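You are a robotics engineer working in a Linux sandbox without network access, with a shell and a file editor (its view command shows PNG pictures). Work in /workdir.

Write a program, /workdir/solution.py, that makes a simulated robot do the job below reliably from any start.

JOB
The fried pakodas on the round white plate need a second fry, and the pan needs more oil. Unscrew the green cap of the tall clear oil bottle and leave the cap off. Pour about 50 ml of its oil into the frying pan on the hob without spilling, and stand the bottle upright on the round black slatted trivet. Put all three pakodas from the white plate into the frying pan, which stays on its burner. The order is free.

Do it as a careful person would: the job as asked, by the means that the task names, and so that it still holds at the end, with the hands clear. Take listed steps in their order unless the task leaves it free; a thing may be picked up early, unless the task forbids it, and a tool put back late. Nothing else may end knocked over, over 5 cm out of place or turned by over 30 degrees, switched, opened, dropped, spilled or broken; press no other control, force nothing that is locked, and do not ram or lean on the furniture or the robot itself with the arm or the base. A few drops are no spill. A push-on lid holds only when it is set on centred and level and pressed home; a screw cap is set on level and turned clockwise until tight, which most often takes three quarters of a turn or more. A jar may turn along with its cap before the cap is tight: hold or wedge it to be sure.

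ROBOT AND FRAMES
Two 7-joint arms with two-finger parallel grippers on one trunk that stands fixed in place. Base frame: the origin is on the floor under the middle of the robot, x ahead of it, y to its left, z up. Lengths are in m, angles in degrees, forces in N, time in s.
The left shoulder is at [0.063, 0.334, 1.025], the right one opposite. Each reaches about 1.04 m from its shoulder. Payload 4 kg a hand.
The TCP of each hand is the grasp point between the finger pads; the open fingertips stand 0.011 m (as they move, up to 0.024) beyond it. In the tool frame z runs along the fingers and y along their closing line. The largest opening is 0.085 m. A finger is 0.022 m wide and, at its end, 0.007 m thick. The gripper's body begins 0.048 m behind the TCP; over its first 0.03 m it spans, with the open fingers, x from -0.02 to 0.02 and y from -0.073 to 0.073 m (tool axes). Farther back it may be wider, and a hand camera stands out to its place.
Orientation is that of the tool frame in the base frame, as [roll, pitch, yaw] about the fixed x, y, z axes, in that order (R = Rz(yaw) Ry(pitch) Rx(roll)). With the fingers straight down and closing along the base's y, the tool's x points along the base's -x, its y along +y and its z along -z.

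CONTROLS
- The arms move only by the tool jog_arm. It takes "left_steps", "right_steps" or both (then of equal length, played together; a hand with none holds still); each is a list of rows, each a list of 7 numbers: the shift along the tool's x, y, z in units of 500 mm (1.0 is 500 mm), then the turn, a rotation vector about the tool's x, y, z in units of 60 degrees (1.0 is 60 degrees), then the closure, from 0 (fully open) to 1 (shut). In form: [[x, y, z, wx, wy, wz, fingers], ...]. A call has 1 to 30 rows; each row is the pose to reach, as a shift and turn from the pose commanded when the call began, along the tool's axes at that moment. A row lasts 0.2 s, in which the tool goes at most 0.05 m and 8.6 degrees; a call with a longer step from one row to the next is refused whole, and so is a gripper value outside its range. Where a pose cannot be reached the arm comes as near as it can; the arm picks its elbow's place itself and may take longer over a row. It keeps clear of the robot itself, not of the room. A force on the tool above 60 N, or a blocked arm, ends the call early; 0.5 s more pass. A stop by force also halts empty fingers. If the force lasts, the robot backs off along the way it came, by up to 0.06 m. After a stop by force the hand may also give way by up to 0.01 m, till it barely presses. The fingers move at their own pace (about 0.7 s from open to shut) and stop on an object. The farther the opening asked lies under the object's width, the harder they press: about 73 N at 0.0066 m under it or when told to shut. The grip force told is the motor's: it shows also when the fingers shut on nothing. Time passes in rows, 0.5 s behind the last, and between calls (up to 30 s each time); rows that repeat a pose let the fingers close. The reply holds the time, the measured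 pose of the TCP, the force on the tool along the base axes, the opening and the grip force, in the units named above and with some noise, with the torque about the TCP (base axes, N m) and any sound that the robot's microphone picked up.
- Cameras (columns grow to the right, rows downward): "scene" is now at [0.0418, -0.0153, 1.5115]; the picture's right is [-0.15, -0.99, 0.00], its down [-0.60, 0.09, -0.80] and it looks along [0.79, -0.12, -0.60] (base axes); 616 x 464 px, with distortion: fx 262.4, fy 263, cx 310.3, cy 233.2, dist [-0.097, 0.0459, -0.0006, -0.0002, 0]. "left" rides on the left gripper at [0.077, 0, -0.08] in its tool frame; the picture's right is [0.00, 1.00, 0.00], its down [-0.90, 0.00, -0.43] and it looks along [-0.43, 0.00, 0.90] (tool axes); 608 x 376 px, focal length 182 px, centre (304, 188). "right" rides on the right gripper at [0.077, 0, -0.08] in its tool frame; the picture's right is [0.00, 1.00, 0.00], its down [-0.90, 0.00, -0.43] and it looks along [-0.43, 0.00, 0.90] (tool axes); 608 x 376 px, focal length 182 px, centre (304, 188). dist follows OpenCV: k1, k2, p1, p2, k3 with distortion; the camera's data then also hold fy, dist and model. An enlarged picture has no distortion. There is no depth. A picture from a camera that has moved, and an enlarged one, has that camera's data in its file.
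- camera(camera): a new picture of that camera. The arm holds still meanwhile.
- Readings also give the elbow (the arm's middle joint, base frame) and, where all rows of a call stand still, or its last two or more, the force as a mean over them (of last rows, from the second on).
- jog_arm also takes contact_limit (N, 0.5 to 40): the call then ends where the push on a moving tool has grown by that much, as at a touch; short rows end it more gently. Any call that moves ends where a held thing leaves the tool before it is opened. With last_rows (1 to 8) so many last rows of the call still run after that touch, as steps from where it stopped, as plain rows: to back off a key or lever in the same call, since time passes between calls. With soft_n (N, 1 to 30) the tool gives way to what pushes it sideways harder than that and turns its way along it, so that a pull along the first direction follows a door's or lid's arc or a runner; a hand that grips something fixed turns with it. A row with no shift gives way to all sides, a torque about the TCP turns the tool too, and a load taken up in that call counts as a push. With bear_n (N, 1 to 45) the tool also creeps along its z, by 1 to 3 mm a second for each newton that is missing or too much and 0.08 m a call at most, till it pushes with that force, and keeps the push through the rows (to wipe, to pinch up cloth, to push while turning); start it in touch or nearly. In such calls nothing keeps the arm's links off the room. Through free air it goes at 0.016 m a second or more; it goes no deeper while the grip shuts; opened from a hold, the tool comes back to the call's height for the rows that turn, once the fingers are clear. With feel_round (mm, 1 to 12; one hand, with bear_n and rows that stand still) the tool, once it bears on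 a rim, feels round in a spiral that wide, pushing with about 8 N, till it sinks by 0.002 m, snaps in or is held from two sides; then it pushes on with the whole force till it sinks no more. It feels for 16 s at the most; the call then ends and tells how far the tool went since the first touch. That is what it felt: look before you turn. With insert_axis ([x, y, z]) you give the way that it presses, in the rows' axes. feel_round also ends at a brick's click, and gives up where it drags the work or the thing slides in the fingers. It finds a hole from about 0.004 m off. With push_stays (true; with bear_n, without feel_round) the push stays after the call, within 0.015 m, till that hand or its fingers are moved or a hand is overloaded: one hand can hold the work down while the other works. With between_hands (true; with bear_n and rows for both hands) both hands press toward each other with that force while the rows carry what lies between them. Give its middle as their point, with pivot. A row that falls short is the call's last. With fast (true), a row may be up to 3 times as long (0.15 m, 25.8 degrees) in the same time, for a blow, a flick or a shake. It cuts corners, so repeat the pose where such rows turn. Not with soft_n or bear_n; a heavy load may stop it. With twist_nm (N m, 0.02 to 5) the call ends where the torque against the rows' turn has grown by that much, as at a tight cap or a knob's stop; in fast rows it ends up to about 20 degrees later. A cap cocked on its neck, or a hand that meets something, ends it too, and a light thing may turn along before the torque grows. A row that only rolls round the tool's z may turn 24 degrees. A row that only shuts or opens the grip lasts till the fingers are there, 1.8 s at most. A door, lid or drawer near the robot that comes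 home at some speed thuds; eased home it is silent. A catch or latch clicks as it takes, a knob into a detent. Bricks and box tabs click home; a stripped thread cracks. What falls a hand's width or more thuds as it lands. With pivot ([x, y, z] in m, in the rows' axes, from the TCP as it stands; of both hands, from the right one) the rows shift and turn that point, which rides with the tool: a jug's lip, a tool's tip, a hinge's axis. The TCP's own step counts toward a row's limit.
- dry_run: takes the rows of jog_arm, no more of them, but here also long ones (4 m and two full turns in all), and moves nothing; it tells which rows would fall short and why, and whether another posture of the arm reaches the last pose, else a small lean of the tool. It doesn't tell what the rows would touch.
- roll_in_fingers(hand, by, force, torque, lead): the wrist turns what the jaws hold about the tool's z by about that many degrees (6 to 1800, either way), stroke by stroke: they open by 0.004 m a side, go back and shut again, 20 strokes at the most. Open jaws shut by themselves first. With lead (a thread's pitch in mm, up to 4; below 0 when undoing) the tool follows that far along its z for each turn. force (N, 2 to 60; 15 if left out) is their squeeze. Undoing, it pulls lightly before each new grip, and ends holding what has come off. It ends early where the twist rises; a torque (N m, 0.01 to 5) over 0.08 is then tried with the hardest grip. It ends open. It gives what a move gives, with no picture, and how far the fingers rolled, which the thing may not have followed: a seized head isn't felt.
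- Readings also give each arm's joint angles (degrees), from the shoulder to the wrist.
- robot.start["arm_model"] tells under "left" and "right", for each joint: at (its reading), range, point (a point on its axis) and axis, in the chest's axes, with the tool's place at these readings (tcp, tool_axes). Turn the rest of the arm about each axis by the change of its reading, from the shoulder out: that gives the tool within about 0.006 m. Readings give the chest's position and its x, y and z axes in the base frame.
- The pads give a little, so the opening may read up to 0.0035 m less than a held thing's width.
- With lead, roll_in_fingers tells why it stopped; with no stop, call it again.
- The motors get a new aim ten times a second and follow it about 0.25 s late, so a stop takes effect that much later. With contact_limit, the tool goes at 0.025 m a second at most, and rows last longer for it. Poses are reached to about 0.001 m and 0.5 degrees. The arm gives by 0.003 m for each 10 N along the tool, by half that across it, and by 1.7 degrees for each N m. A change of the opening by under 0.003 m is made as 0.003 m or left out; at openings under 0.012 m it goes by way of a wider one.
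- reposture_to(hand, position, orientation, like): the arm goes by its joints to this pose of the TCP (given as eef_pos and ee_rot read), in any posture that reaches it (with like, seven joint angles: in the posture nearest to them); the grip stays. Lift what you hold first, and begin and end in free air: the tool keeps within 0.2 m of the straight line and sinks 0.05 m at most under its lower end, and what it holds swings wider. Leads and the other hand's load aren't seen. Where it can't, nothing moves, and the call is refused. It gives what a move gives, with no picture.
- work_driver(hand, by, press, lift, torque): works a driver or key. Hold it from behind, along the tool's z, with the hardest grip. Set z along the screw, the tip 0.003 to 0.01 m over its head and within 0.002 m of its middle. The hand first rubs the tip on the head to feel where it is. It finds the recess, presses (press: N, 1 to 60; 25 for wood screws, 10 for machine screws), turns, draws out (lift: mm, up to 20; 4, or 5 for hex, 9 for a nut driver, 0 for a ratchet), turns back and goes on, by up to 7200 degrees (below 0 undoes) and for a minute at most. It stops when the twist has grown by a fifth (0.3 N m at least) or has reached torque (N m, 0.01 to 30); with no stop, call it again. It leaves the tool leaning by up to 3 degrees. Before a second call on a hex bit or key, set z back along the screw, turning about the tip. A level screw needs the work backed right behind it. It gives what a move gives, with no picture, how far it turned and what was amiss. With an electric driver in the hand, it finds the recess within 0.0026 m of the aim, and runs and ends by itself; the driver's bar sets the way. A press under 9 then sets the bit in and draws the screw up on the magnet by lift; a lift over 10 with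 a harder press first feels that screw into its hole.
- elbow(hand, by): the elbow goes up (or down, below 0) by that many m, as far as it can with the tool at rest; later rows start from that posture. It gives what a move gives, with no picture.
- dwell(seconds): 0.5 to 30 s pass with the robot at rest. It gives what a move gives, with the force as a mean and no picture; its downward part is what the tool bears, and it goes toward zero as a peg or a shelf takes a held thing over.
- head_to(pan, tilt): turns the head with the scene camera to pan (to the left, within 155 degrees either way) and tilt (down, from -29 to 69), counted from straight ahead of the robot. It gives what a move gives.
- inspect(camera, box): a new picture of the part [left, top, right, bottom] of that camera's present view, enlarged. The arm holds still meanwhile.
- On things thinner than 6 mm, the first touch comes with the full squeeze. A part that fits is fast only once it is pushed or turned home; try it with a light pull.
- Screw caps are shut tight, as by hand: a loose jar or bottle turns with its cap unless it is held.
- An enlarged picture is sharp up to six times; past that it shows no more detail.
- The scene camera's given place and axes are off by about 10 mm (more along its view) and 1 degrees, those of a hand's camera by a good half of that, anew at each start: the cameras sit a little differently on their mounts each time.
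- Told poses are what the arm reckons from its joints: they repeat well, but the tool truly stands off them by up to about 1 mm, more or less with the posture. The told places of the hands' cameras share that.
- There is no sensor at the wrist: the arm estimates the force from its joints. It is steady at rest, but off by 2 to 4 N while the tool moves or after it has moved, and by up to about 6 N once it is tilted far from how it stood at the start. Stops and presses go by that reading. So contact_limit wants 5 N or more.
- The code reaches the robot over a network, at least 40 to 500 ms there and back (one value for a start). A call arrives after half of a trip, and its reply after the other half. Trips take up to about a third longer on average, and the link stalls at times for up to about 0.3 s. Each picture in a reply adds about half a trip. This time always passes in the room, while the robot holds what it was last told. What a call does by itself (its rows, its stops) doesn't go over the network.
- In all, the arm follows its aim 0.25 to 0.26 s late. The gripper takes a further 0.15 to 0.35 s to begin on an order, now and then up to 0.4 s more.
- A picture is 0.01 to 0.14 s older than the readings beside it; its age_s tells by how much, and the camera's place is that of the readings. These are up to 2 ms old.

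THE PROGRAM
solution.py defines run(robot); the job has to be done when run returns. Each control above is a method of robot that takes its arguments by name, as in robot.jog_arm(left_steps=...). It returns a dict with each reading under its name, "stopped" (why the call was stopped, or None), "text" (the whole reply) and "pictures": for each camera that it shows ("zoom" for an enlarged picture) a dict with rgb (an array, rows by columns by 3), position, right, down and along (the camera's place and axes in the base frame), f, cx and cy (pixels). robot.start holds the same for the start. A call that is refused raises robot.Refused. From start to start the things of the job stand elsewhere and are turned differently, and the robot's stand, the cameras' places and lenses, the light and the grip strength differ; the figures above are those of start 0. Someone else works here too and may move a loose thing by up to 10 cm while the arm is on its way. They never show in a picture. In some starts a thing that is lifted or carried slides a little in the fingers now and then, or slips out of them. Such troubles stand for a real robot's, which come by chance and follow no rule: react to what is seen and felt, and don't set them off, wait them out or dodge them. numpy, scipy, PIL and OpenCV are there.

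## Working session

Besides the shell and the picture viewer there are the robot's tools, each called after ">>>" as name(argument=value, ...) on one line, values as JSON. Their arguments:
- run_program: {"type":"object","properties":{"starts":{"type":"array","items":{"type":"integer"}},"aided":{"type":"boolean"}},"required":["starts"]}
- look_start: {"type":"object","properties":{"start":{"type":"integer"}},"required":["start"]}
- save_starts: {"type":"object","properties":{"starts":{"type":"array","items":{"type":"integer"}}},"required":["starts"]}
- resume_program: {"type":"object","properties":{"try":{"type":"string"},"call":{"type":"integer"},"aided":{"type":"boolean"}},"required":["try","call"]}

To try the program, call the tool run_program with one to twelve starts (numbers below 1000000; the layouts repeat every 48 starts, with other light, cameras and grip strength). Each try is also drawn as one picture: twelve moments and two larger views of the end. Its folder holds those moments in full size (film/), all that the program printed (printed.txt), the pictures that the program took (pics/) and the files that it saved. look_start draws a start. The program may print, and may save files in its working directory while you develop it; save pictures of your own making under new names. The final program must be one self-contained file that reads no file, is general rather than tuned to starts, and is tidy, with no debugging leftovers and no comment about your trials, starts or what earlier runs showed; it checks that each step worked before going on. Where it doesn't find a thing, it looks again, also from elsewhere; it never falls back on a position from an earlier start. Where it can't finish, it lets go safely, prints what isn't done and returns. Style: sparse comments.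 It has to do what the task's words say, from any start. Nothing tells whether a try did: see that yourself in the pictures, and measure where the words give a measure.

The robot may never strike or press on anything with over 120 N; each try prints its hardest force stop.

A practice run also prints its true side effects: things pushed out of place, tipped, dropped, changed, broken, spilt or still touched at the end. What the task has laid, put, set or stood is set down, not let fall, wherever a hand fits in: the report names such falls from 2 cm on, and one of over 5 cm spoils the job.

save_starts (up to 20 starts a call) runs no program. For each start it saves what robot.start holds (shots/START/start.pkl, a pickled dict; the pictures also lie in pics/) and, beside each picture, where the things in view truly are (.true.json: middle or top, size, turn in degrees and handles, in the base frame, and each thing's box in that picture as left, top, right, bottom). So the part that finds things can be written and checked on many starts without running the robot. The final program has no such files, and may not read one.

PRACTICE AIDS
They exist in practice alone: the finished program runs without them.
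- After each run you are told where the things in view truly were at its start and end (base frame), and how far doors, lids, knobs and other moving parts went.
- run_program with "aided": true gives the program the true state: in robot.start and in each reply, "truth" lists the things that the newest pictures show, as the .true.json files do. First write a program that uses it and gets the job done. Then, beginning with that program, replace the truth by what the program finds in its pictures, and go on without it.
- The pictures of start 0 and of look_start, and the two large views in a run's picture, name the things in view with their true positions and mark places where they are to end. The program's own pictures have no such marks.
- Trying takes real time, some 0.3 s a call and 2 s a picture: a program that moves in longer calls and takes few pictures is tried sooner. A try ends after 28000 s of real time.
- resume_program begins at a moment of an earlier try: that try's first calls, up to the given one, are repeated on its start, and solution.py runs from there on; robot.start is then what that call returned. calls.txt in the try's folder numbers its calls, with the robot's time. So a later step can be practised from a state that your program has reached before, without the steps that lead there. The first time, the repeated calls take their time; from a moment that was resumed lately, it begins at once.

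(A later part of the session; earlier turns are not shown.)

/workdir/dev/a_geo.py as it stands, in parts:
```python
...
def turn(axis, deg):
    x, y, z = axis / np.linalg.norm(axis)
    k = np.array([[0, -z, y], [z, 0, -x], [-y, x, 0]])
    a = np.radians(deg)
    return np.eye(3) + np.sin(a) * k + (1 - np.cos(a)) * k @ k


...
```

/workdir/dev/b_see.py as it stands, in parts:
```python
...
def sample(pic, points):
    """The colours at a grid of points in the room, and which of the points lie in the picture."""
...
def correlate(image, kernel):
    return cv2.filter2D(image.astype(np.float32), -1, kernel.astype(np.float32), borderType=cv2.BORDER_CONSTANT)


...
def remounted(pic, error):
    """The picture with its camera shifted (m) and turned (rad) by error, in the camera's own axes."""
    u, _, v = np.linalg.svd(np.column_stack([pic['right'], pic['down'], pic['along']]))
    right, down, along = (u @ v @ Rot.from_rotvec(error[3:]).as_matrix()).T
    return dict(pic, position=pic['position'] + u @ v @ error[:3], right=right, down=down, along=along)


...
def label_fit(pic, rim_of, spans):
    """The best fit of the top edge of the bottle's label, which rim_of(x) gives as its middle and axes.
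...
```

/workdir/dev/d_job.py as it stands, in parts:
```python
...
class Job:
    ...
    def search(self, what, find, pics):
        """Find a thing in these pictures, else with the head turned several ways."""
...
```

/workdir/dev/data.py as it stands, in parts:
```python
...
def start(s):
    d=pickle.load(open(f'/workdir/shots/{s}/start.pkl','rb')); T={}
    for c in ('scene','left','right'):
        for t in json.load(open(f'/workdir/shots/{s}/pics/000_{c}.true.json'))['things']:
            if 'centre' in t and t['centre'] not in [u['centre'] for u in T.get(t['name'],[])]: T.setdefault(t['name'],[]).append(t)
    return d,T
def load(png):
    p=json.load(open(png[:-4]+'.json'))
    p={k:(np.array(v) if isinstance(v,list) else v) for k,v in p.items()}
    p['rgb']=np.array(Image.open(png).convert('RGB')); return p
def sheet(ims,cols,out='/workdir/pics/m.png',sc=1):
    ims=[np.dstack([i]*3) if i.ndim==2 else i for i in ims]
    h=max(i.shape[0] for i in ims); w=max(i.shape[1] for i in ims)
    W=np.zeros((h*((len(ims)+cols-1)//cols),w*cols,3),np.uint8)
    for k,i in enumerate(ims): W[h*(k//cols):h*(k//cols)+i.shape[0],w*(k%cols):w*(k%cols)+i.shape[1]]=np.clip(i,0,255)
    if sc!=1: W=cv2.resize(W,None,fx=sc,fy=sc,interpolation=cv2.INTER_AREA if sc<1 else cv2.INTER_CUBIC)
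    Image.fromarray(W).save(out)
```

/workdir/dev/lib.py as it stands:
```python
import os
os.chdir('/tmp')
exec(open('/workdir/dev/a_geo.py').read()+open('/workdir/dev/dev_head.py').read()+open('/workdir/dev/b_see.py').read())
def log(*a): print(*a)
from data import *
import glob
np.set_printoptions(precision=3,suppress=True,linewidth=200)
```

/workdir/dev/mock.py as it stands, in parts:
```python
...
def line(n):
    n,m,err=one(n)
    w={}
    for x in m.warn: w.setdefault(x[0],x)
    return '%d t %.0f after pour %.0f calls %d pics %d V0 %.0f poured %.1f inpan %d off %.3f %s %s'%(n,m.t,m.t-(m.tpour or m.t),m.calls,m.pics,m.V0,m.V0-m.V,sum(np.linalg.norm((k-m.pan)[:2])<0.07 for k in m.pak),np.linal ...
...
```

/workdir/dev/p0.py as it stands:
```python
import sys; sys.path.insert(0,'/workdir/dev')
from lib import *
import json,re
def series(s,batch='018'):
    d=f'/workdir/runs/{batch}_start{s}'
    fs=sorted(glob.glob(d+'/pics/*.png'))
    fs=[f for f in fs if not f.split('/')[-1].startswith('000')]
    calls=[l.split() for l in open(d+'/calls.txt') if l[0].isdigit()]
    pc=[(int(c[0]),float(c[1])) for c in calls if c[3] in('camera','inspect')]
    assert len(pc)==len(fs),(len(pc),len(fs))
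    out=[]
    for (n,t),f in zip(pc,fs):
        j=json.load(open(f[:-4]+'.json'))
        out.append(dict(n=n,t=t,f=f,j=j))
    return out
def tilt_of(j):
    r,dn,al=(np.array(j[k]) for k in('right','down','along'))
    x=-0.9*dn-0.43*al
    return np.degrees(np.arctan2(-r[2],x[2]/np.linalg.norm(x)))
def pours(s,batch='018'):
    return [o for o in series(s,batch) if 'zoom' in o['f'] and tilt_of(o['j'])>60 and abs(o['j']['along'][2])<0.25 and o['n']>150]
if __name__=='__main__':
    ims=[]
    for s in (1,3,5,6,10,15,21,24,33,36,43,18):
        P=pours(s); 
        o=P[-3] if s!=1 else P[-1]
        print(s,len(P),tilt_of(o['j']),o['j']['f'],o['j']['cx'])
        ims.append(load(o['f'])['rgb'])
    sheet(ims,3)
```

View /workdir/pics/m.png

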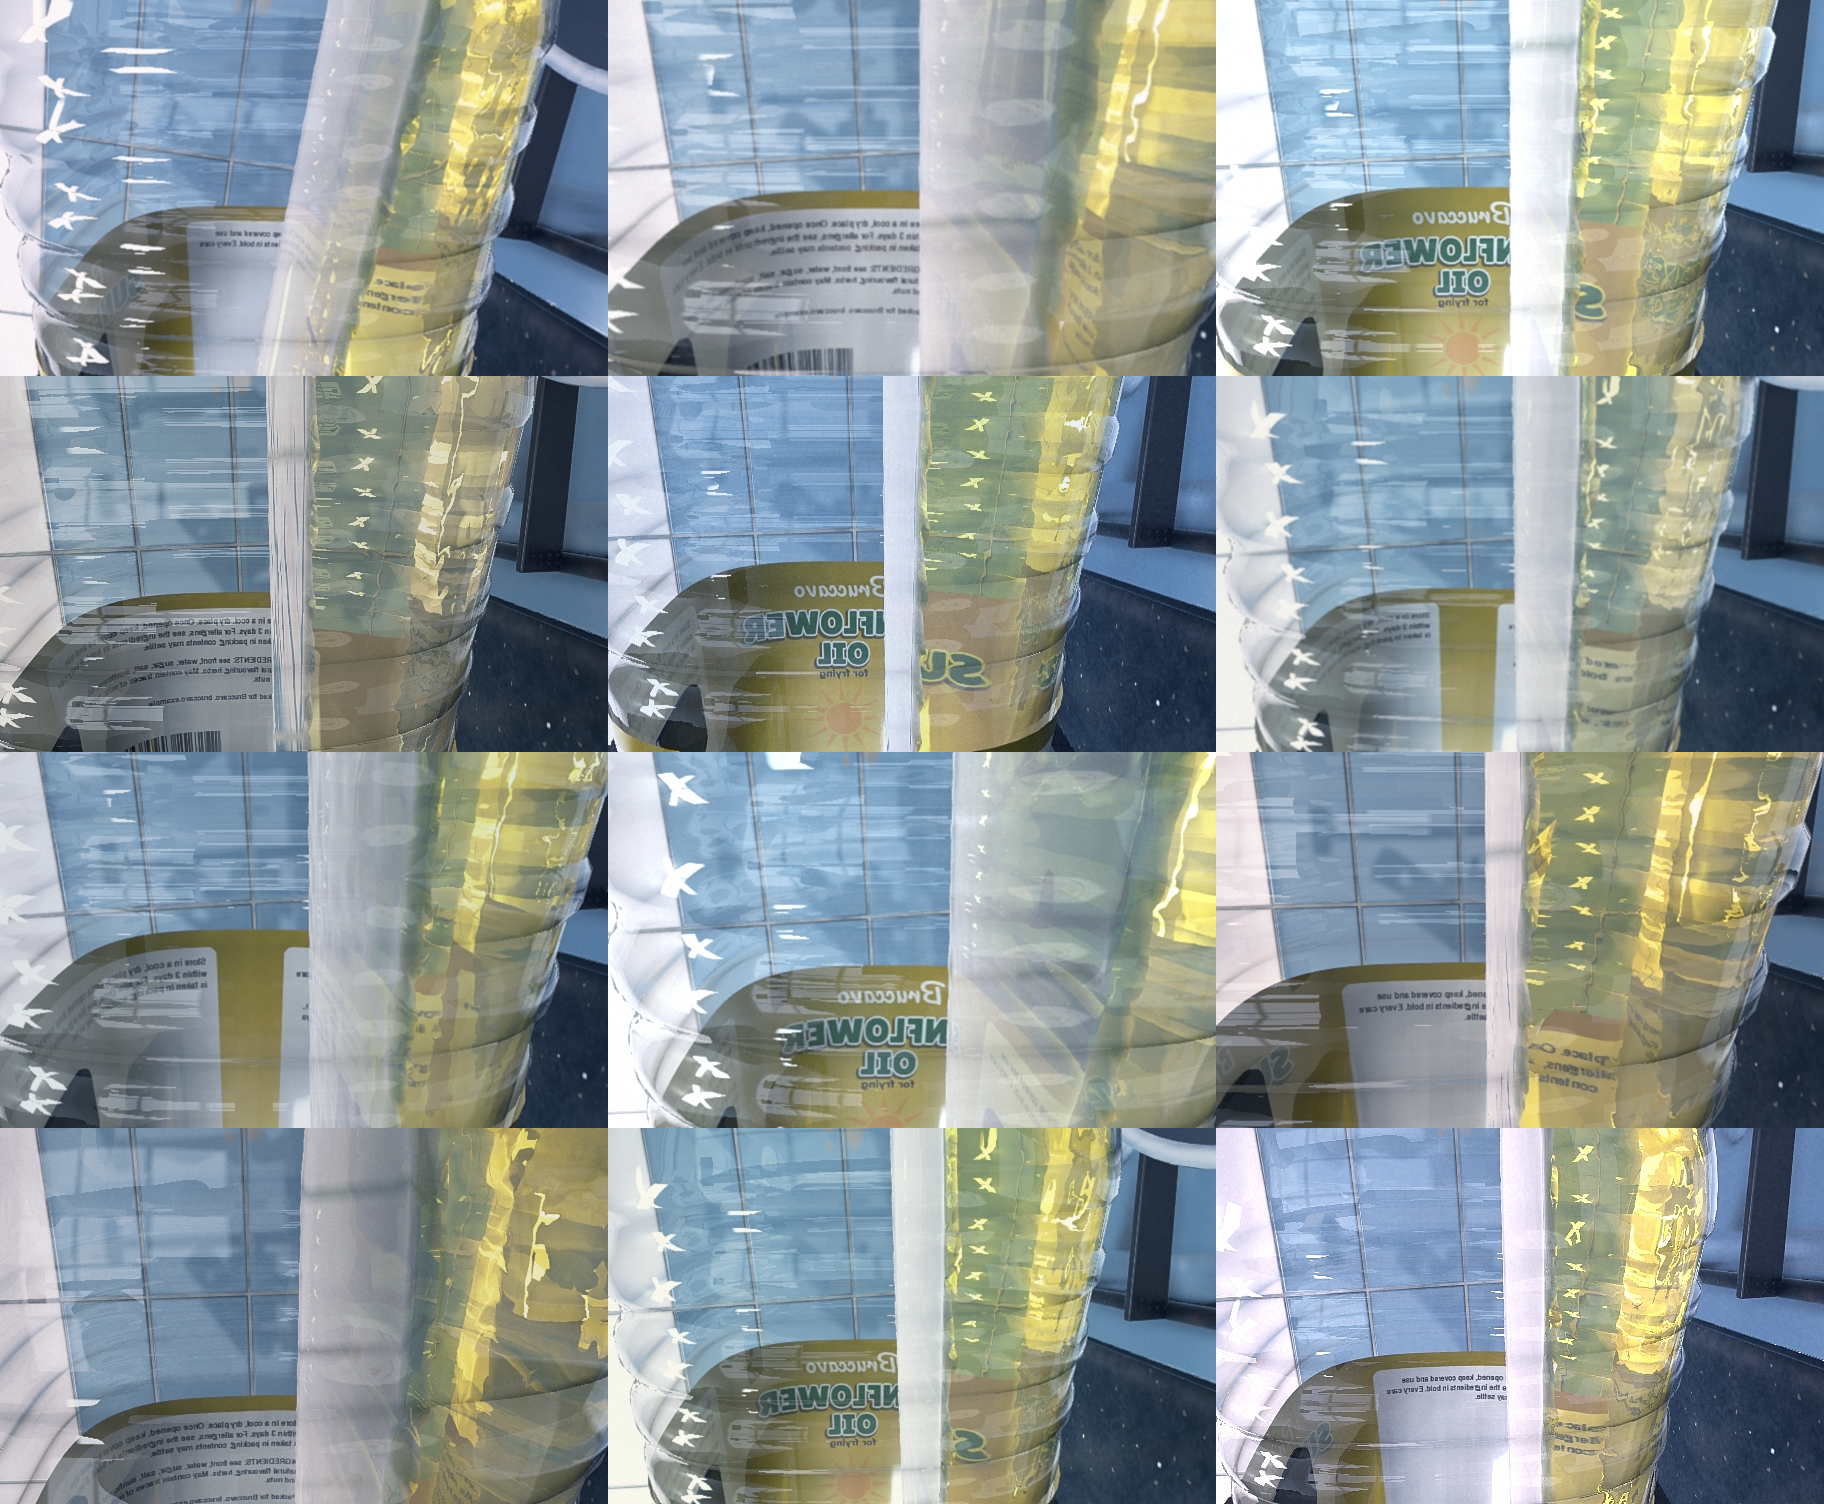

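```bash
cd /workdir/dev; cat > p1.py <<'E'
from p0 import *
def ctx(s,batch='018'):
    d,T=start(s); c=d['pictures']['left']
    R=Rot.from_euler('xyz',d['left_ee_rot'],degrees=True).as_matrix(); p=np.array(d['left_eef_pos'])
    C=np.column_stack([c['right'],c['down'],c['along']])
    off=R.T@(np.array(c['position'])-p); M=R.T@C
    L=open(f'/workdir/runs/{batch}_start{s}/log.txt').read()
    m=np.array(re.search(r'left mount \[(.*)\]',L).group(1).split(),float)/1000
    return off,M,m,L
def tool(pic,off,M):
    C=np.column_stack([pic['right'],pic['down'],pic['along']]); u,_,v=np.linalg.svd(C@M.T); R=u@v
    return pic['position']-R@off,R
INNER=0.0388
U=np.linspace(-1,1,401); CH=(1-abs(U)**3.2)**(1/3.2); FILL=np.r_[0,np.cumsum(CH[1:]+CH[:-1])]*(U[1]-U[0])
S=np.arange(0.005,0.273,0.002); HALF=np.interp(S,[0.19,0.245],[INNER,0.012])
def volume(foot,R,level):
    # R[:,0] bottle axis; R[:,1] down-ish side
    u=(level-foot[2]-S*R[2,0])/abs(R[2,1])/HALF
    return (np.interp(u,U,FILL)*HALF**2).sum()*0.002*1e6
def profile(pic,foot,R,levels,s=np.arange(0.142,0.19,0.001)):
    y=(levels[:,None]-foot[2]-s*R[2,0])/R[2,1]
    z=INNER*np.interp(y/INNER,U,CH)*np.where(levels[:,None]<pic['position'][2],1,-1)
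    P=foot+np.stack([s+0*y,y,z],-1)@R.T
    return sample(pic,P)
if __name__=='__main__':
    ims=[]
    for s in (1,3,5,6,10,15,21,24,33,36,43,18):
        off,M,m,L=ctx(s); print(s,off*1000,m*1000, re.search(r'in hand tilted.*',L).group(0))
        col=[]
        for o in pours(s):
            pic=load(o['f']); p,R=tool(pic,off,M); pic=remounted(pic,m)
            foot=p-0.1*R[:,0]-0.002*R[:,2]
            lv=foot[2]+0.166*R[2,0]+np.arange(0.015,-0.035,-0.0002)
            rgb,seen=profile(pic,foot,R,lv); col.append(rgb)
        ims.append(np.hstack(col)[:,:1600])
    sheet(ims[:6],1)
E
python3 p1.py
```

```text
1 [ 76.699  -0.734 -80.4  ] [-1.187 -3.088 -6.783 -1.083 -3.731 -6.353] in hand tilted 0.0767 21.1 (array([36.911, -0.457, -0.58 ]), 72, 169.0)
3 [ 76.442   0.567 -80.767] [-2.308  0.986 14.464 -2.113  0.859 -0.825] in hand tilted 0.0768 24.7 (array([36.407,  0.748, -0.111]), 72, -10.0)
5 [ 75.859   0.433 -80.633] [ 1.291  4.721 -2.537  2.026 -6.915  6.014] in hand tilted 0.0764 29.2 (array([37.6  ,  1.279, -1.688]), 72, 80.0)
6 [ 76.3   1.  -80.9] [ 4.457 -6.959 -0.105  7.874  5.969  5.247] in hand tilted 0.0767 22.0 (array([36.319, -0.605, -0.627]), 72, -10.0)
10 [ 77.7   0.8 -80.6] [ 3.74   3.399 -4.327 -0.772 -5.535 -1.952] in hand tilted 0.0762 27.1 (array([36.854,  0.054, -1.233]), 72, 83.0)
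15 [ 77.341   0.9   -80.465] [-0.759 -3.873 -5.868 10.831 -0.458 -1.761] in hand tilted 0.076 30.7 (array([36.284, -1.02 ,  1.063]), 72, -104.0)
21 [ 76.701   0.666 -80.5  ] [ 0.251  2.35  11.466 -0.317 -9.125  0.85 ] in hand tilted 0.0762 30.0 (array([36.31 , -0.21 ,  0.214]), 72, -100.0)
24 [ 75.8     0.168 -80.8  ] [-10.122  -2.181   4.508  11.422   1.51    2.409] in hand tilted 0.0763 25.0 (array([37.196,  0.17 , -1.747]), 72, 79.0)
33 [ 77.6  -0.3 -80.6] [ 7.713  5.304 12.829 -0.382 -7.424 -8.338] in hand tilted 0.0759 27.7 (array([25.939, -1.191, -2.891]), 72, 170.0)
36 [ 77.4    -0.659 -80.601] [  0.243 -10.401   8.971  -7.358  -0.764  -0.108] in hand tilted 0.076 26.4 (array([25.868, -0.646, -4.031]), 72, -10.0)
43 [ 74.829  -0.936 -77.86 ] [ -0.215  -5.041 -16.      4.76    2.905   9.942] in hand tilted 0.0768 23.0 (array([37.334,  0.522, -0.621]), 72, 82.0)
18 [ 75.9   0.6 -80.8] [ 4.538  1.359 -7.825 -4.655 -9.252  0.855] in hand tilted 0.0764 24.1 (array([26.868, -0.113, -0.583]), 72, 171.0)
```

View /workdir/pics/m.png

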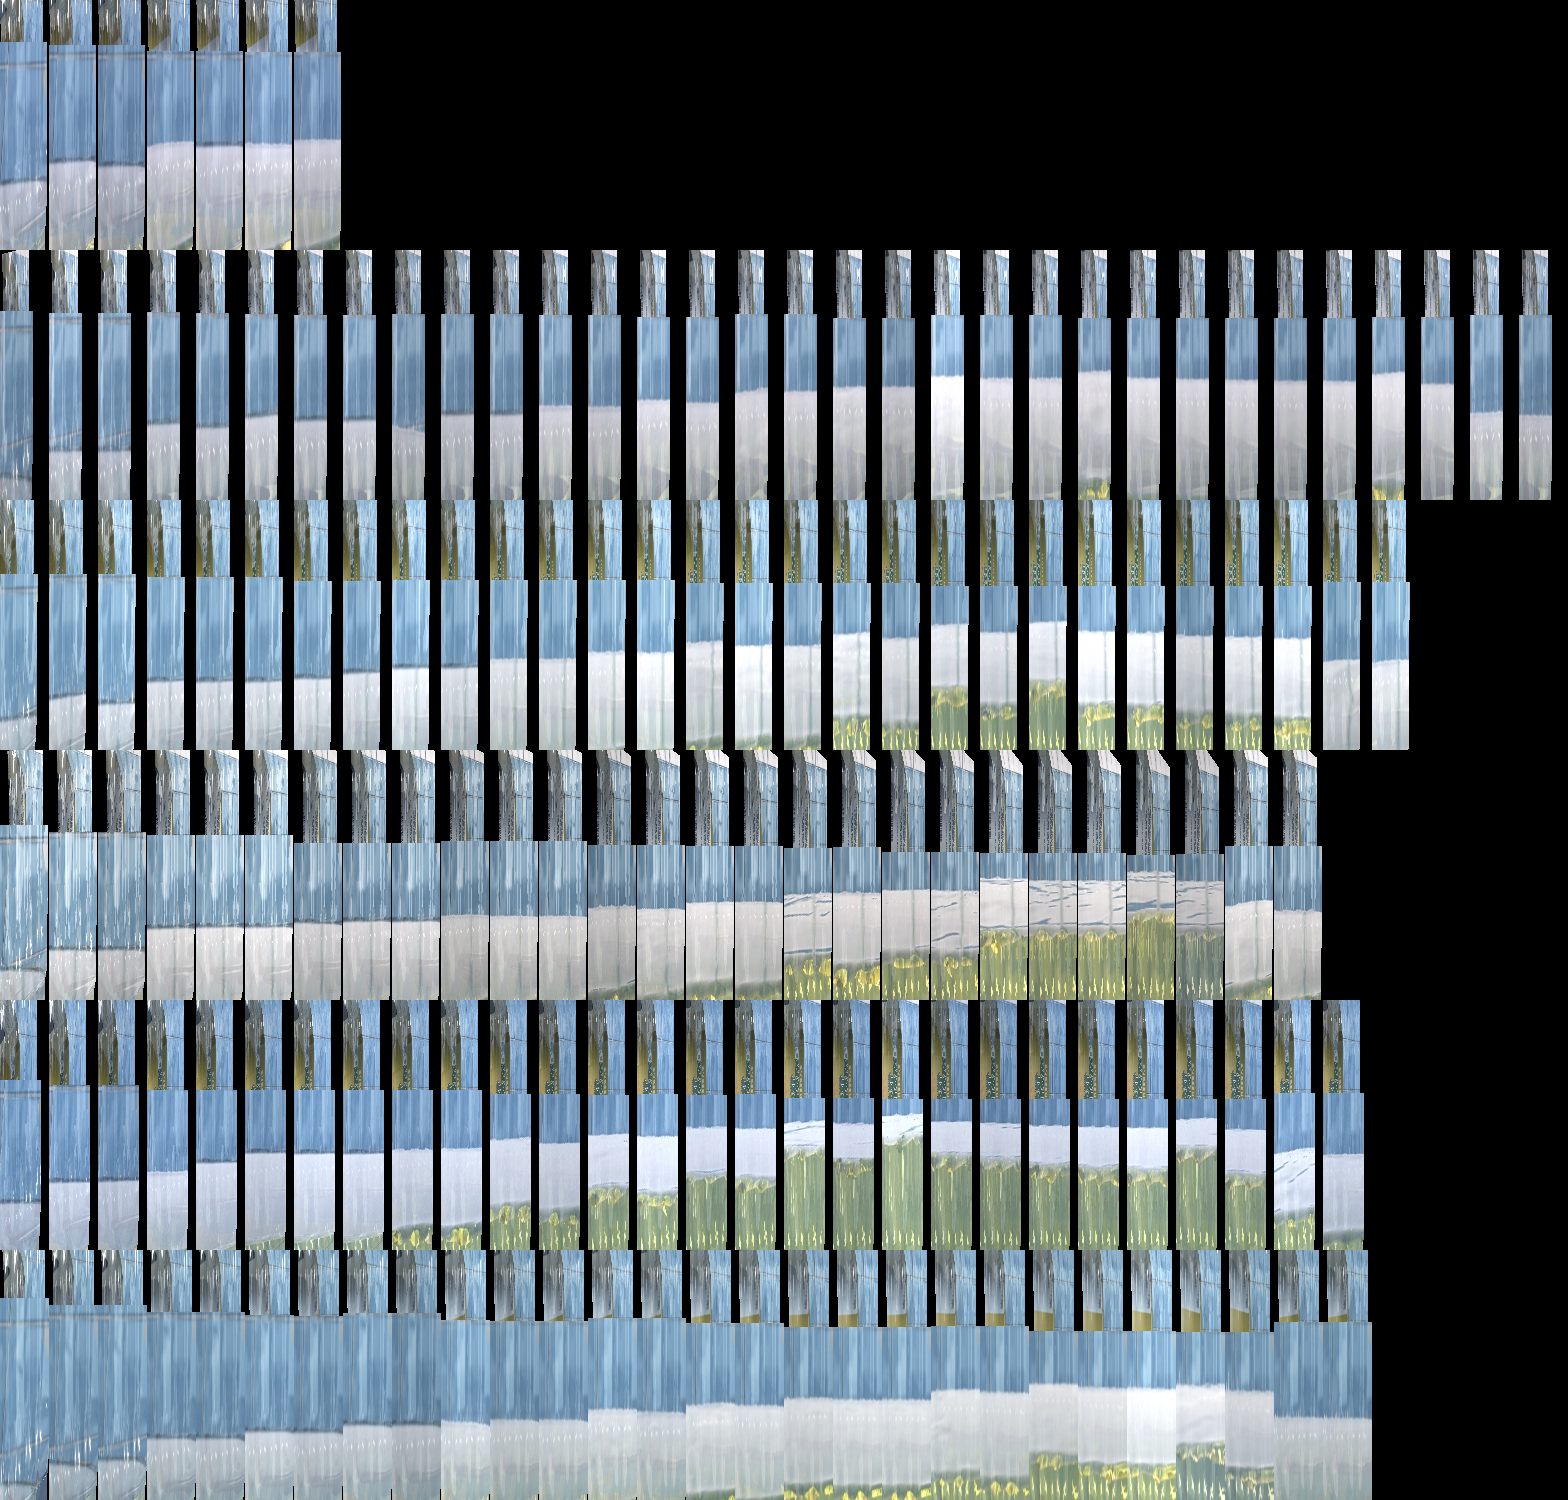

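```bash
cd /workdir/dev; cat > p2.py <<'E'
from p1 import *
def hands(s,batch='018'):
    L=open(f'/workdir/runs/{batch}_start{s}/log.txt').read()
    ser={o['n']:o for o in series(s,batch)}
    out={}
    for n,tag,v in re.findall(r'\[(\d+) [\d.]+\] in hand ([a-z ]+) [\d.]+ [\d.]+ (.*)',L):
        out[tag]=(ser[int(n)],v)
    return out
if __name__=='__main__':
    ims=[]
    for s in (3,6,24,36,43,18):
        H=hands(s)
        for k in ('gripped','at pan','tilted','hover'):
            ims.append(load(H[k][0]['f'])['rgb'][:,100:520])
    sheet(ims,4,sc=0.9)
E
python3 p2.py
```

```text
(no output)
```

View /workdir/pics/m.png

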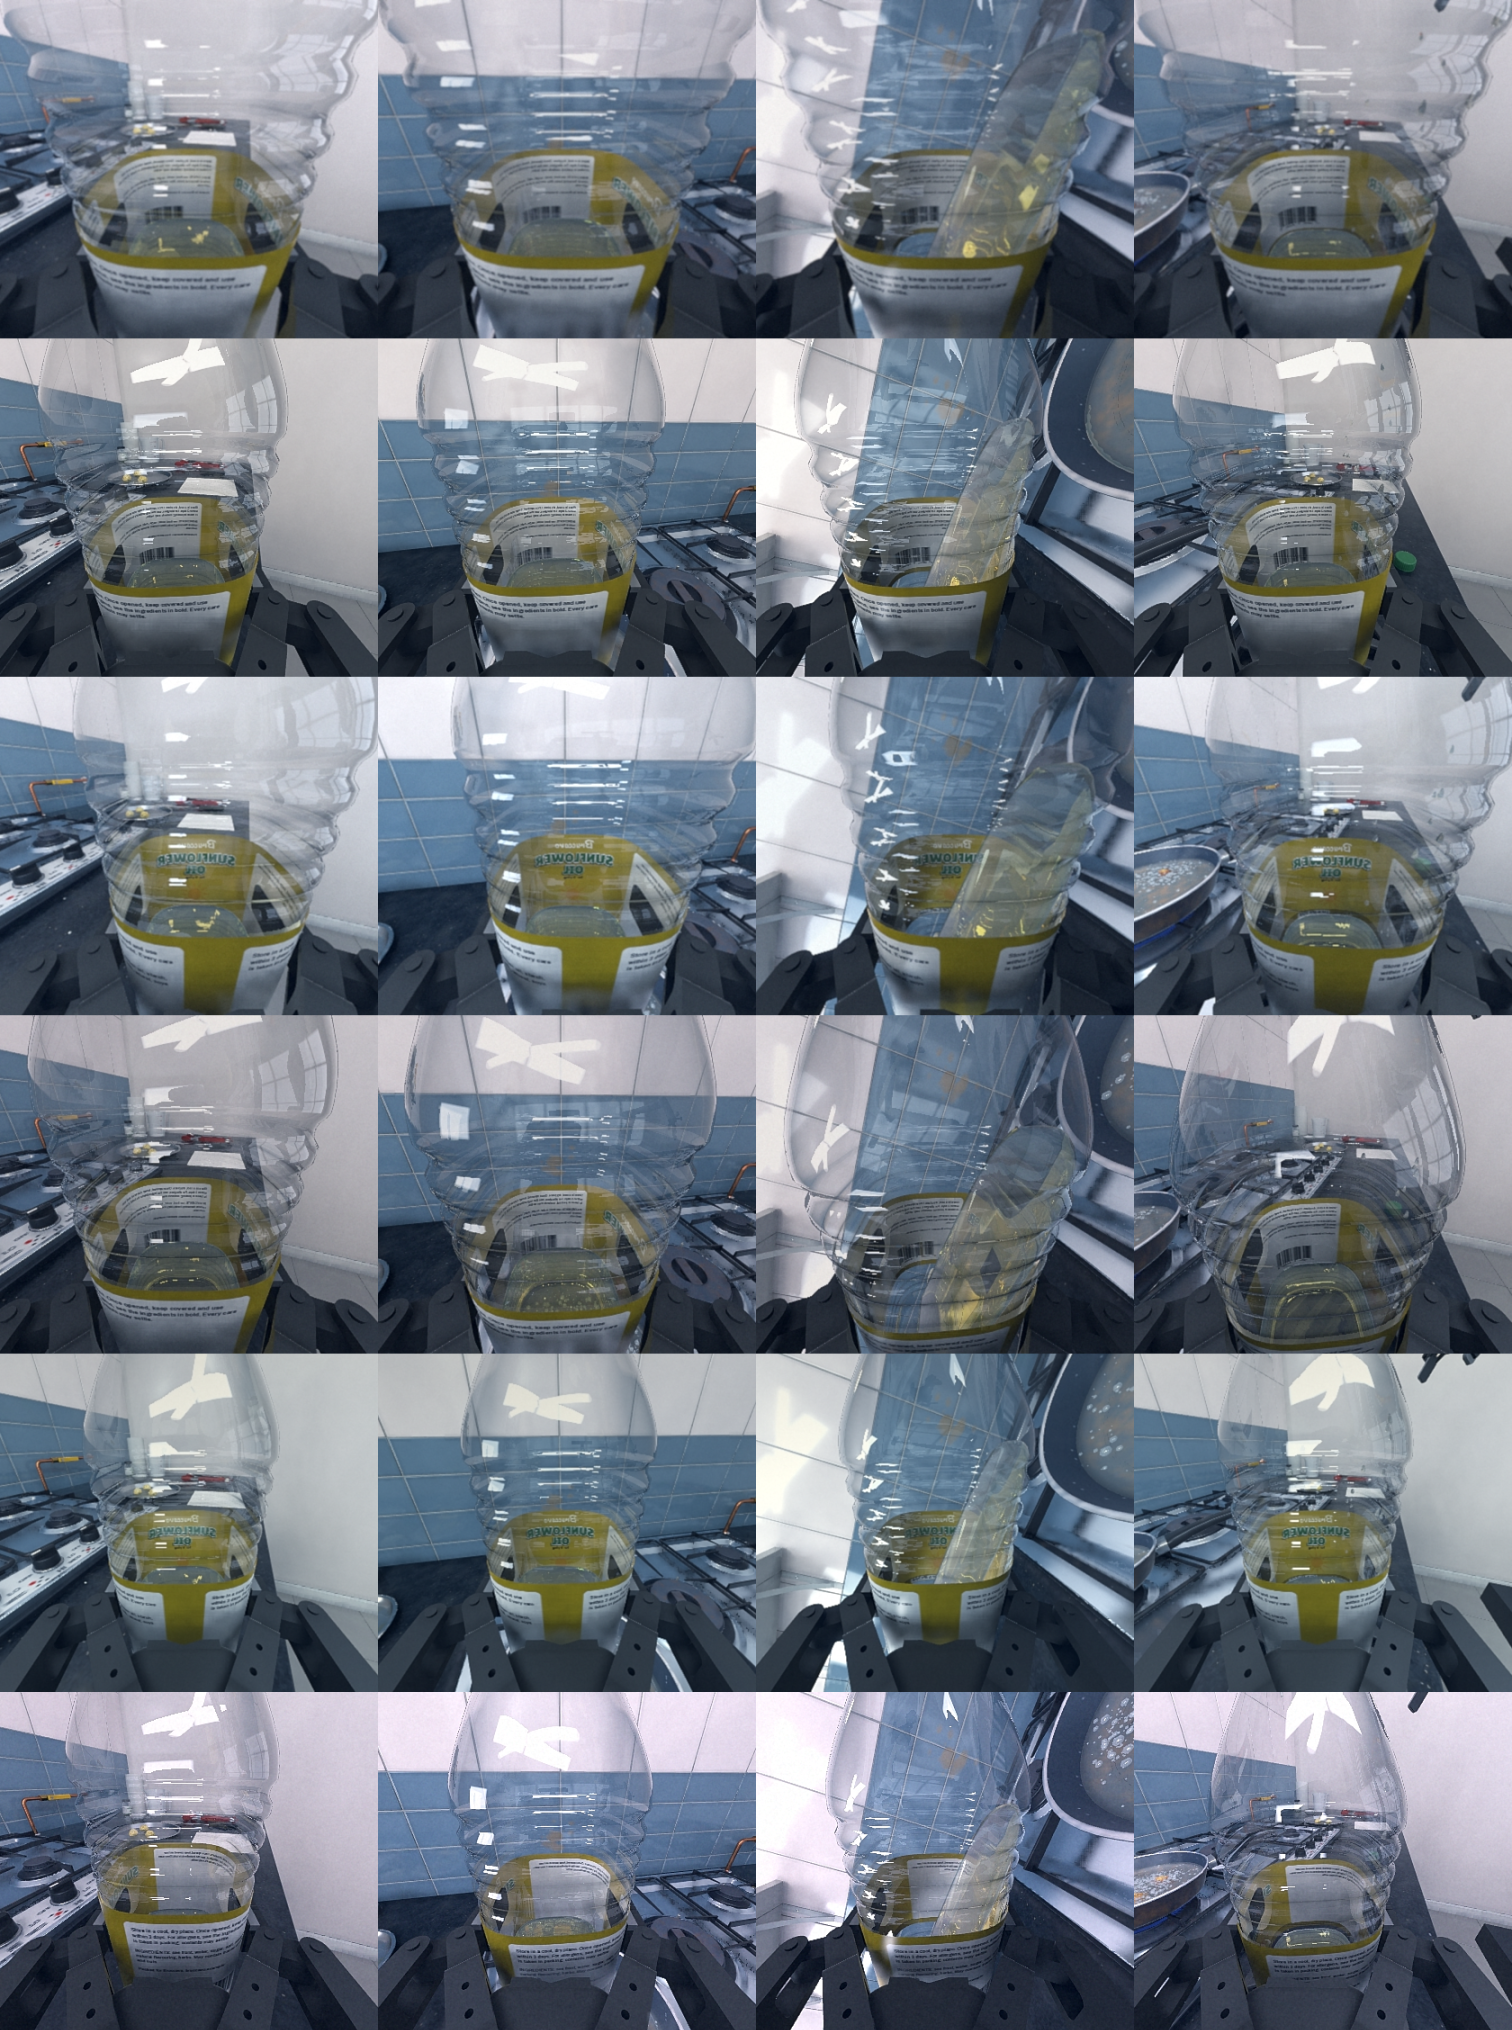

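```bash
cd /workdir/dev; cat > p3.py <<'E'
from p2 import *
import time
def fit_held(pic,p,R,guess=np.zeros(5)):
    def rim_of(x):
        x=x+guess
        A=R@turn(np.array([0,1.,0]),x[3])@turn(np.array([1.,0,0]),x[4])
        return p+R@x[:3]-0.002*R[:,2]+0.036*A[:,0], A[:,[1,2,0]]
    x,seen=label_fit(pic,rim_of,[(0.02,0.002),(0.004,0.004),(0.006,0.003),(4,4),(3,3)])
    return x+guess,seen
def one(s):
    off,M,m,L=ctx(s); H=hands(s); out=[]
    for k,(o,v) in H.items():
        pic=load(o['f']); p,R=tool(pic,off,M); pic=remounted(pic,m); t=time.time()
        x,seen=fit_held(pic,p,R)
        out.append('%d %-8s %s %.2f %.1fs %s'%(s,k,np.round(x*[1000,1000,1000,1,1],1),seen,time.time()-t,v[6:]))
    return '\n'.join(out)
if __name__=='__main__':
    import multiprocessing
    with multiprocessing.Pool(2) as P:
        for l in P.imap(one,(3,5,6,24,33,36,43,18)): print(l)
E
nproc; OMP_NUM_THREADS=1 python3 p3.py
```

```text
2
3 gripped  [-3.7 -0.2  2.1  1.  -1.4] 0.70 0.3s ([37.   , -0.297, -0.531]), 0, -71.0)
3 opened   [-3.7 -0.2  2.   0.9 -0.8] 0.68 0.3s ([37.5  ,  0.162,  0.155]), 0, -71.0)
3 at pan   [-3.6  0.   1.7  0.8 -0.8] 0.79 0.3s ([37.2  ,  0.134, -0.179]), 0, -10.0)
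3 tilted   [-3.8  0.5  2.1  1.2  1. ] 0.53 0.3s ([36.407,  0.748, -0.111]), 72, -10.0)
3 poured   [-7.6 -3.7  7.8  4.  -3.3] 0.46 0.3s ([35.714, -0.443,  0.077]), 87, -10.0)
3 upright  [-3.7 -0.   1.5  0.8 -0.6] 0.76 0.3s ([36.304,  0.127, -0.962]), 0, -10.0)
3 hover    [-3.8  0.   1.8  1.   0. ] 0.71 0.3s ([36.4  , -0.05 , -0.726]), 0, -70.0)
3 stood    [-3.8 -0.1  1.9  1.  -0.1] 0.73 0.3s ([36.101,  0.177, -0.797]), 0, -70.0)
5 gripped  [-3.9  0.4  0.4  1.  -0.4] 0.71 0.3s ([37.398,  0.593, -1.559]), 0, 20.0)
5 opened   [-4.   0.4  0.6  1.1 -0.7] 0.73 0.3s ([37.5  ,  0.42 , -0.896]), 0, 20.0)
5 at pan   [-3.8  0.3  0.1  0.8 -0.8] 0.82 0.3s ([36.792,  1.053, -1.43 ]), 0, 80.0)
5 tilted   [-3.2  1.2 -1.   0.6  1. ] 0.55 0.3s ([37.6  ,  1.279, -1.688]), 72, 80.0)
5 poured   [-6.9 -1.8  6.1  3.2 -0.7] 0.47 0.3s ([37.667,  0.302, -1.324]), 87, 79.0)
5 upright  [-3.8  0.2  0.   0.8 -0.4] 0.82 0.3s ([36.401,  0.817, -1.106]), 0, 80.0)
5 hover    [-7.2  0.3 -1.4  1.7 -0.8] 0.69 0.3s ([34.006,  0.835, -3.54 ]), 1, 20.0)
5 stood    [-7.2  0.3 -1.4  1.5  0.4] 0.70 0.2s ([33.8  ,  0.421, -2.923]), 1, 20.0)
6 gripped  [-1.3  0.6  4.7  1.5  1.6] 0.67 0.3s ([36.8  , -0.468, -1.   ]), 0, -69.0)
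6 opened   [-1.2  0.6  4.7  1.4  1.5] 0.68 0.3s ([36.897,  0.709, -0.954]), 0, -69.0)
6 at pan   [-1.2  0.6  4.6  1.3  1.6] 0.78 0.3s ([36.7  ,  0.205, -0.573]), 0, -9.0)
6 tilted   [-1.4  0.8  4.9  1.7  1.9] 0.52 0.3s ([36.319, -0.605, -0.627]), 72, -10.0)
6 poured   [-1.3  0.8  4.3  1.1  0.9] 0.42 0.3s ([36.524, -0.315, -0.51 ]), 86, -10.0)
6 upright  [-1.2  0.6  4.6  1.3  1.6] 0.75 0.3s ([36.309,  1.118, -0.22 ]), 0, -9.0)
6 hover    [-1.3  0.6  4.8  1.4  1.6] 0.69 0.3s ([35.6  ,  0.359, -0.769]), 0, -68.0)
6 stood    [-1.2  0.6  4.7  0.9  1.7] 0.70 0.3s ([35.8  , -0.103, -0.282]), 0, -68.0)
24 gripped  [-4.  -0.3 -0.7  1.2 -0.7] 0.71 0.3s ([37.1  , -0.689, -1.027]), 0, 20.0)
24 opened   [-3.9 -0.4 -0.8  1.2  0.2] 0.71 0.3s ([37.197, -0.646, -1.148]), 0, 20.0)
24 at pan   [-3.9 -0.1 -0.8  1.1 -1.2] 0.83 0.3s ([36.403, -0.546, -1.19 ]), 1, 80.0)
24 tilted   [-4.  -0.1 -0.5  1.5 -0.8] 0.58 0.3s ([37.196,  0.17 , -1.747]), 72, 79.0)
24 poured   [-7.2 -2.2  4.7  3.8 -3.9] 0.52 0.3s ([37.213, -0.047, -1.837]), 87, 73.0)
24 upright  [-6.4 -0.1 -1.9  1.5 -2.4] 0.76 0.3s ([34.3  ,  0.307, -2.891]), 1, 78.0)
24 hover    [-6.4 -0.1 -1.7  1.6 -2.1] 0.72 0.3s ([34.2  , -0.289, -3.408]), 1, 18.0)
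24 stood    [-6.4 -0.1 -1.8  1.4 -2.2] 0.71 0.3s ([34.59 , -0.195, -2.93 ]), 0, 18.0)
33 gripped  [-3.4 -0.8  1.6  0.7  1.5] 0.65 0.3s ([36.1  , -0.265, -0.361]), 0, 101.0)
33 opened   [-3.4 -0.8  1.6  0.8  1.6] 0.65 0.3s ([36.2  , -0.299, -0.557]), 0, 101.0)
33 at pan   [-3.3 -0.6  1.6  0.9  1.2] 0.81 0.3s ([35.605, -1.193, -0.66 ]), 0, 172.0)
33 tilted   [-11.9  -0.4  -0.6   2.5   2.5] 0.43 0.3s ([25.939, -1.191, -2.891]), 72, 170.0)
33 poured   [-11.7  -0.2  -1.    2.3   2. ] 0.34 0.3s ([26.274, -1.116, -3.109]), 86, 169.0)
33 upright  [-11.7  -0.6  -0.5   2.3   4.1] 0.75 0.3s ([28.2  , -0.673, -3.065]), 1, 174.0)
33 hover    [-11.7  -0.6  -0.5   2.4   3.9] 0.67 0.3s ([28.005, -0.677, -3.97 ]), 1, 114.0)
33 stood    [-11.6  -0.6  -0.6   2.3   4.1] 0.67 0.3s ([27.4  , -0.021, -3.289]), 1, 114.0)
36 gripped  [-1.9 -0.8  5.2  1.7  0.3] 0.67 0.3s ([36.8  ,  0.598, -0.11 ]), 0, -70.0)
36 opened   [-1.9 -0.7  5.2  1.6 -0. ] 0.65 0.3s ([37.103,  0.272,  0.466]), 0, -70.0)
36 at pan   [-7.3 -0.7  3.2  2.4  2.4] 0.70 0.3s ([30.593,  0.485, -2.543]), 1, -8.0)
36 tilted   [-13.2  -0.6   1.3   3.    4.3] 0.44 0.3s ([25.868, -0.646, -4.031]), 72, -10.0)
36 poured   [-10.2   1.3  -2.3   0.3   4.7] 0.35 0.3s ([25.012, -0.899, -4.23 ]), 86, -11.0)
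36 upright  [-13.2  -0.8   1.6   3.2   3.9] 0.62 0.3s ([25.517,  1.846, -3.881]), 2, -6.0)
36 hover    [-18.2  -0.7   1.3   3.8   3.8] 0.48 0.3s ([20.609,  0.136, -5.442]), 2, -66.0)
36 stood    [-18.3  -0.8   1.3   3.8   4.1] 0.48 0.3s ([20.2  ,  0.467, -5.393]), 2, -66.0)
43 gripped  [-1.  -1.1  4.2  1.8  0.8] 0.68 0.3s ([37.298,  0.484, -1.313]), 0, 21.0)
43 opened   [-1.  -1.2  4.4  1.7  1. ] 0.69 0.3s ([36.201, -0.056, -0.029]), 0, 21.0)
43 at pan   [-1.1 -1.2  4.5  1.6  0.4] 0.75 0.3s ([36.198,  0.307, -0.793]), 0, 81.0)
43 tilted   [-0.7 -0.8  3.5  1.3 -0.3] 0.53 0.3s ([37.334,  0.522, -0.621]), 72, 82.0)
43 poured   [-2.1 -1.6  5.9  2.2 -1.6] 0.46 0.3s ([37.592,  0.143, -1.028]), 87, 90.0)
43 upright  [-1.2 -1.2  4.4  1.7  0.4] 0.73 0.3s ([36.803,  0.864, -0.449]), 0, 81.0)
43 hover    [-1.1 -1.1  4.7  1.8  0.2] 0.66 0.3s ([37.4  , -0.034, -0.094]), 0, 21.0)
43 stood    [-1.2 -1.1  4.8  1.8  0.3] 0.66 0.3s ([37.4  ,  0.41 , -0.043]), 0, 21.0)
18 gripped  [-4.3  0.3  3.9  1.6 -0.1] 0.59 0.3s ([36.201,  0.436,  0.69 ]), 1, 111.0)
18 opened   [-4.2  0.4  3.9  0.6 -0. ] 0.61 0.3s ([36.692,  0.271,  1.685]), 0, 111.0)
18 at pan   [-13.5   0.3   2.    1.9   4.2] 0.74 0.3s ([27.3  ,  0.259, -0.868]), 1, 174.0)
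18 tilted   [-13.8   0.3   2.3   2.1   4.4] 0.50 0.3s ([26.868, -0.113, -0.583]), 72, 171.0)
18 poured   [-17.4  -2.6   8.3   4.6   3.7] 0.45 0.3s ([27.385, -0.403, -0.81 ]), 88, 169.0)
18 upright  [-13.9  -0.1   2.6   2.2   4.6] 0.69 0.3s ([26.8  , -1.002, -0.077]), 1, 174.0)
18 hover    [-19.1   0.2   1.7   2.6   4.1] 0.57 0.3s ([21.6  , -0.357, -1.573]), 1, 114.0)
18 stood    [-19.    0.1   1.4   2.2   4. ] 0.57 0.3s ([21.7  , -0.699, -1.342]), 1, 114.0)
```

```bash
cd /workdir/dev; cat > p4.py <<'E'
from p3 import *
def held_frame(p,R,x):
    A=R@turn(np.array([0,1.,0]),x[3])@turn(np.array([1.,0,0]),0*x[4])
    return p+R@x[:3]-0.002*R[:,2]-0.1*A[:,0],A
def edge(pic,foot,R):
    s=np.arange(0.14,0.19,0.001)
    lv=foot[2]+0.165*R[2,0]+np.arange(0.012,-0.032,-0.0001)
    rgb,seen=profile(pic,foot,R,lv,s)
    warm=np.log(rgb[...,0]+20)
    k=np.r_[-np.ones(8),0,np.ones(8)][:,None]/8
    g=correlate(warm,k)*(correlate(seen,abs(k))>1.99)*(abs(lv-pic['position'][2])>0.001)[:,None]
    best=(-1,)
    for slope in np.arange(-0.06,0.061,0.004):
        sh=np.round(slope*(s-0.165)/0.0001).astype(int)
        idx=np.clip(np.arange(len(lv))[:,None]-sh,0,len(lv)-1)
        e=np.take_along_axis(g,idx,0).mean(1)
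        i=np.argmax(e)
        if e[i]>best[0]: best=(e[i],lv[i],slope)
    return best
def one(s):
    off,M,m,L=ctx(s); H=hands(s)
    pic=load(H['tilted'][0]['f']); p,R=tool(pic,off,M); x,_=fit_held(remounted(pic,m),p,R)
    out=[]
    for o in pours(s):
        pic=load(o['f']); p,R=tool(pic,off,M); pic=remounted(pic,m)
        foot,A=held_frame(p,R,x)
        e,h,sl=edge(pic,foot,A)
        out.append((o['t'],np.degrees(np.arccos(A[2,0])),volume(foot,A,h),volume(foot,A,h-sl*0.055),sl,e,(pic['position'][2]-h)*1000))
    w=[]
    for t,a,l in re.findall(r'\[\d+ ([\d.]+)\] tilt ([\d.]+) [\d.]+ total [-\d.]+ (.*)',L):
        l=np.array(eval(l)); w.append(np.c_[float(t)-0.9-l[-1,0]+l[:,0],l[:,1]])
    return s,np.array(out),w
if __name__=='__main__':
    import multiprocessing,pickle
    with multiprocessing.Pool(2) as P: res=P.map(one,(3,5,6,10,15,21,24,33,36,43,18))
    pickle.dump(res,open('/tmp/res.pkl','wb'))
    ims=[]
    for s,o,w in res:
        im=np.full((420,620,3),255,np.uint8); t0=o[0,0]; V0=np.median(o[4:14,2])
        xy=lambda t,v:(int(10+(t-t0)*7.5),int(100-(v-V0)*4))
        for v in range(-70,21,10): cv2.line(im,xy(t0,V0+v),xy(t0+82,V0+v),(210,210,210) if v%50 else (120,120,120))
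        for r in o:
            cv2.circle(im,xy(r[0],r[2]),3,(200,0,0),-1); cv2.circle(im,xy(r[0],r[3]),3,(0,0,220),1)
            cv2.circle(im,(xy(r[0],0)[0],int(410-(r[1]-70)*3)),1,(0,0,0),-1)
        for l in w:
            ref=np.interp(l[0,0],o[:,0],o[:,3]) if len(l)>2 else np.interp(l[0,0],o[:,0],o[:,3])
            cv2.polylines(im,[np.array([xy(t,ref-v) for t,v in l])],False,(0,160,0),1)
        cv2.putText(im,'%d V0 %.0f e %.2f dep %.1f'%(s,V0,o[3:,5].min(),o[3:,6].min()),(20,20),0,0.6,(0,0,0))
        ims.append(im)
    sheet(ims,3)
E
OMP_NUM_THREADS=1 python3 p4.py
```

```text
(no output)
```

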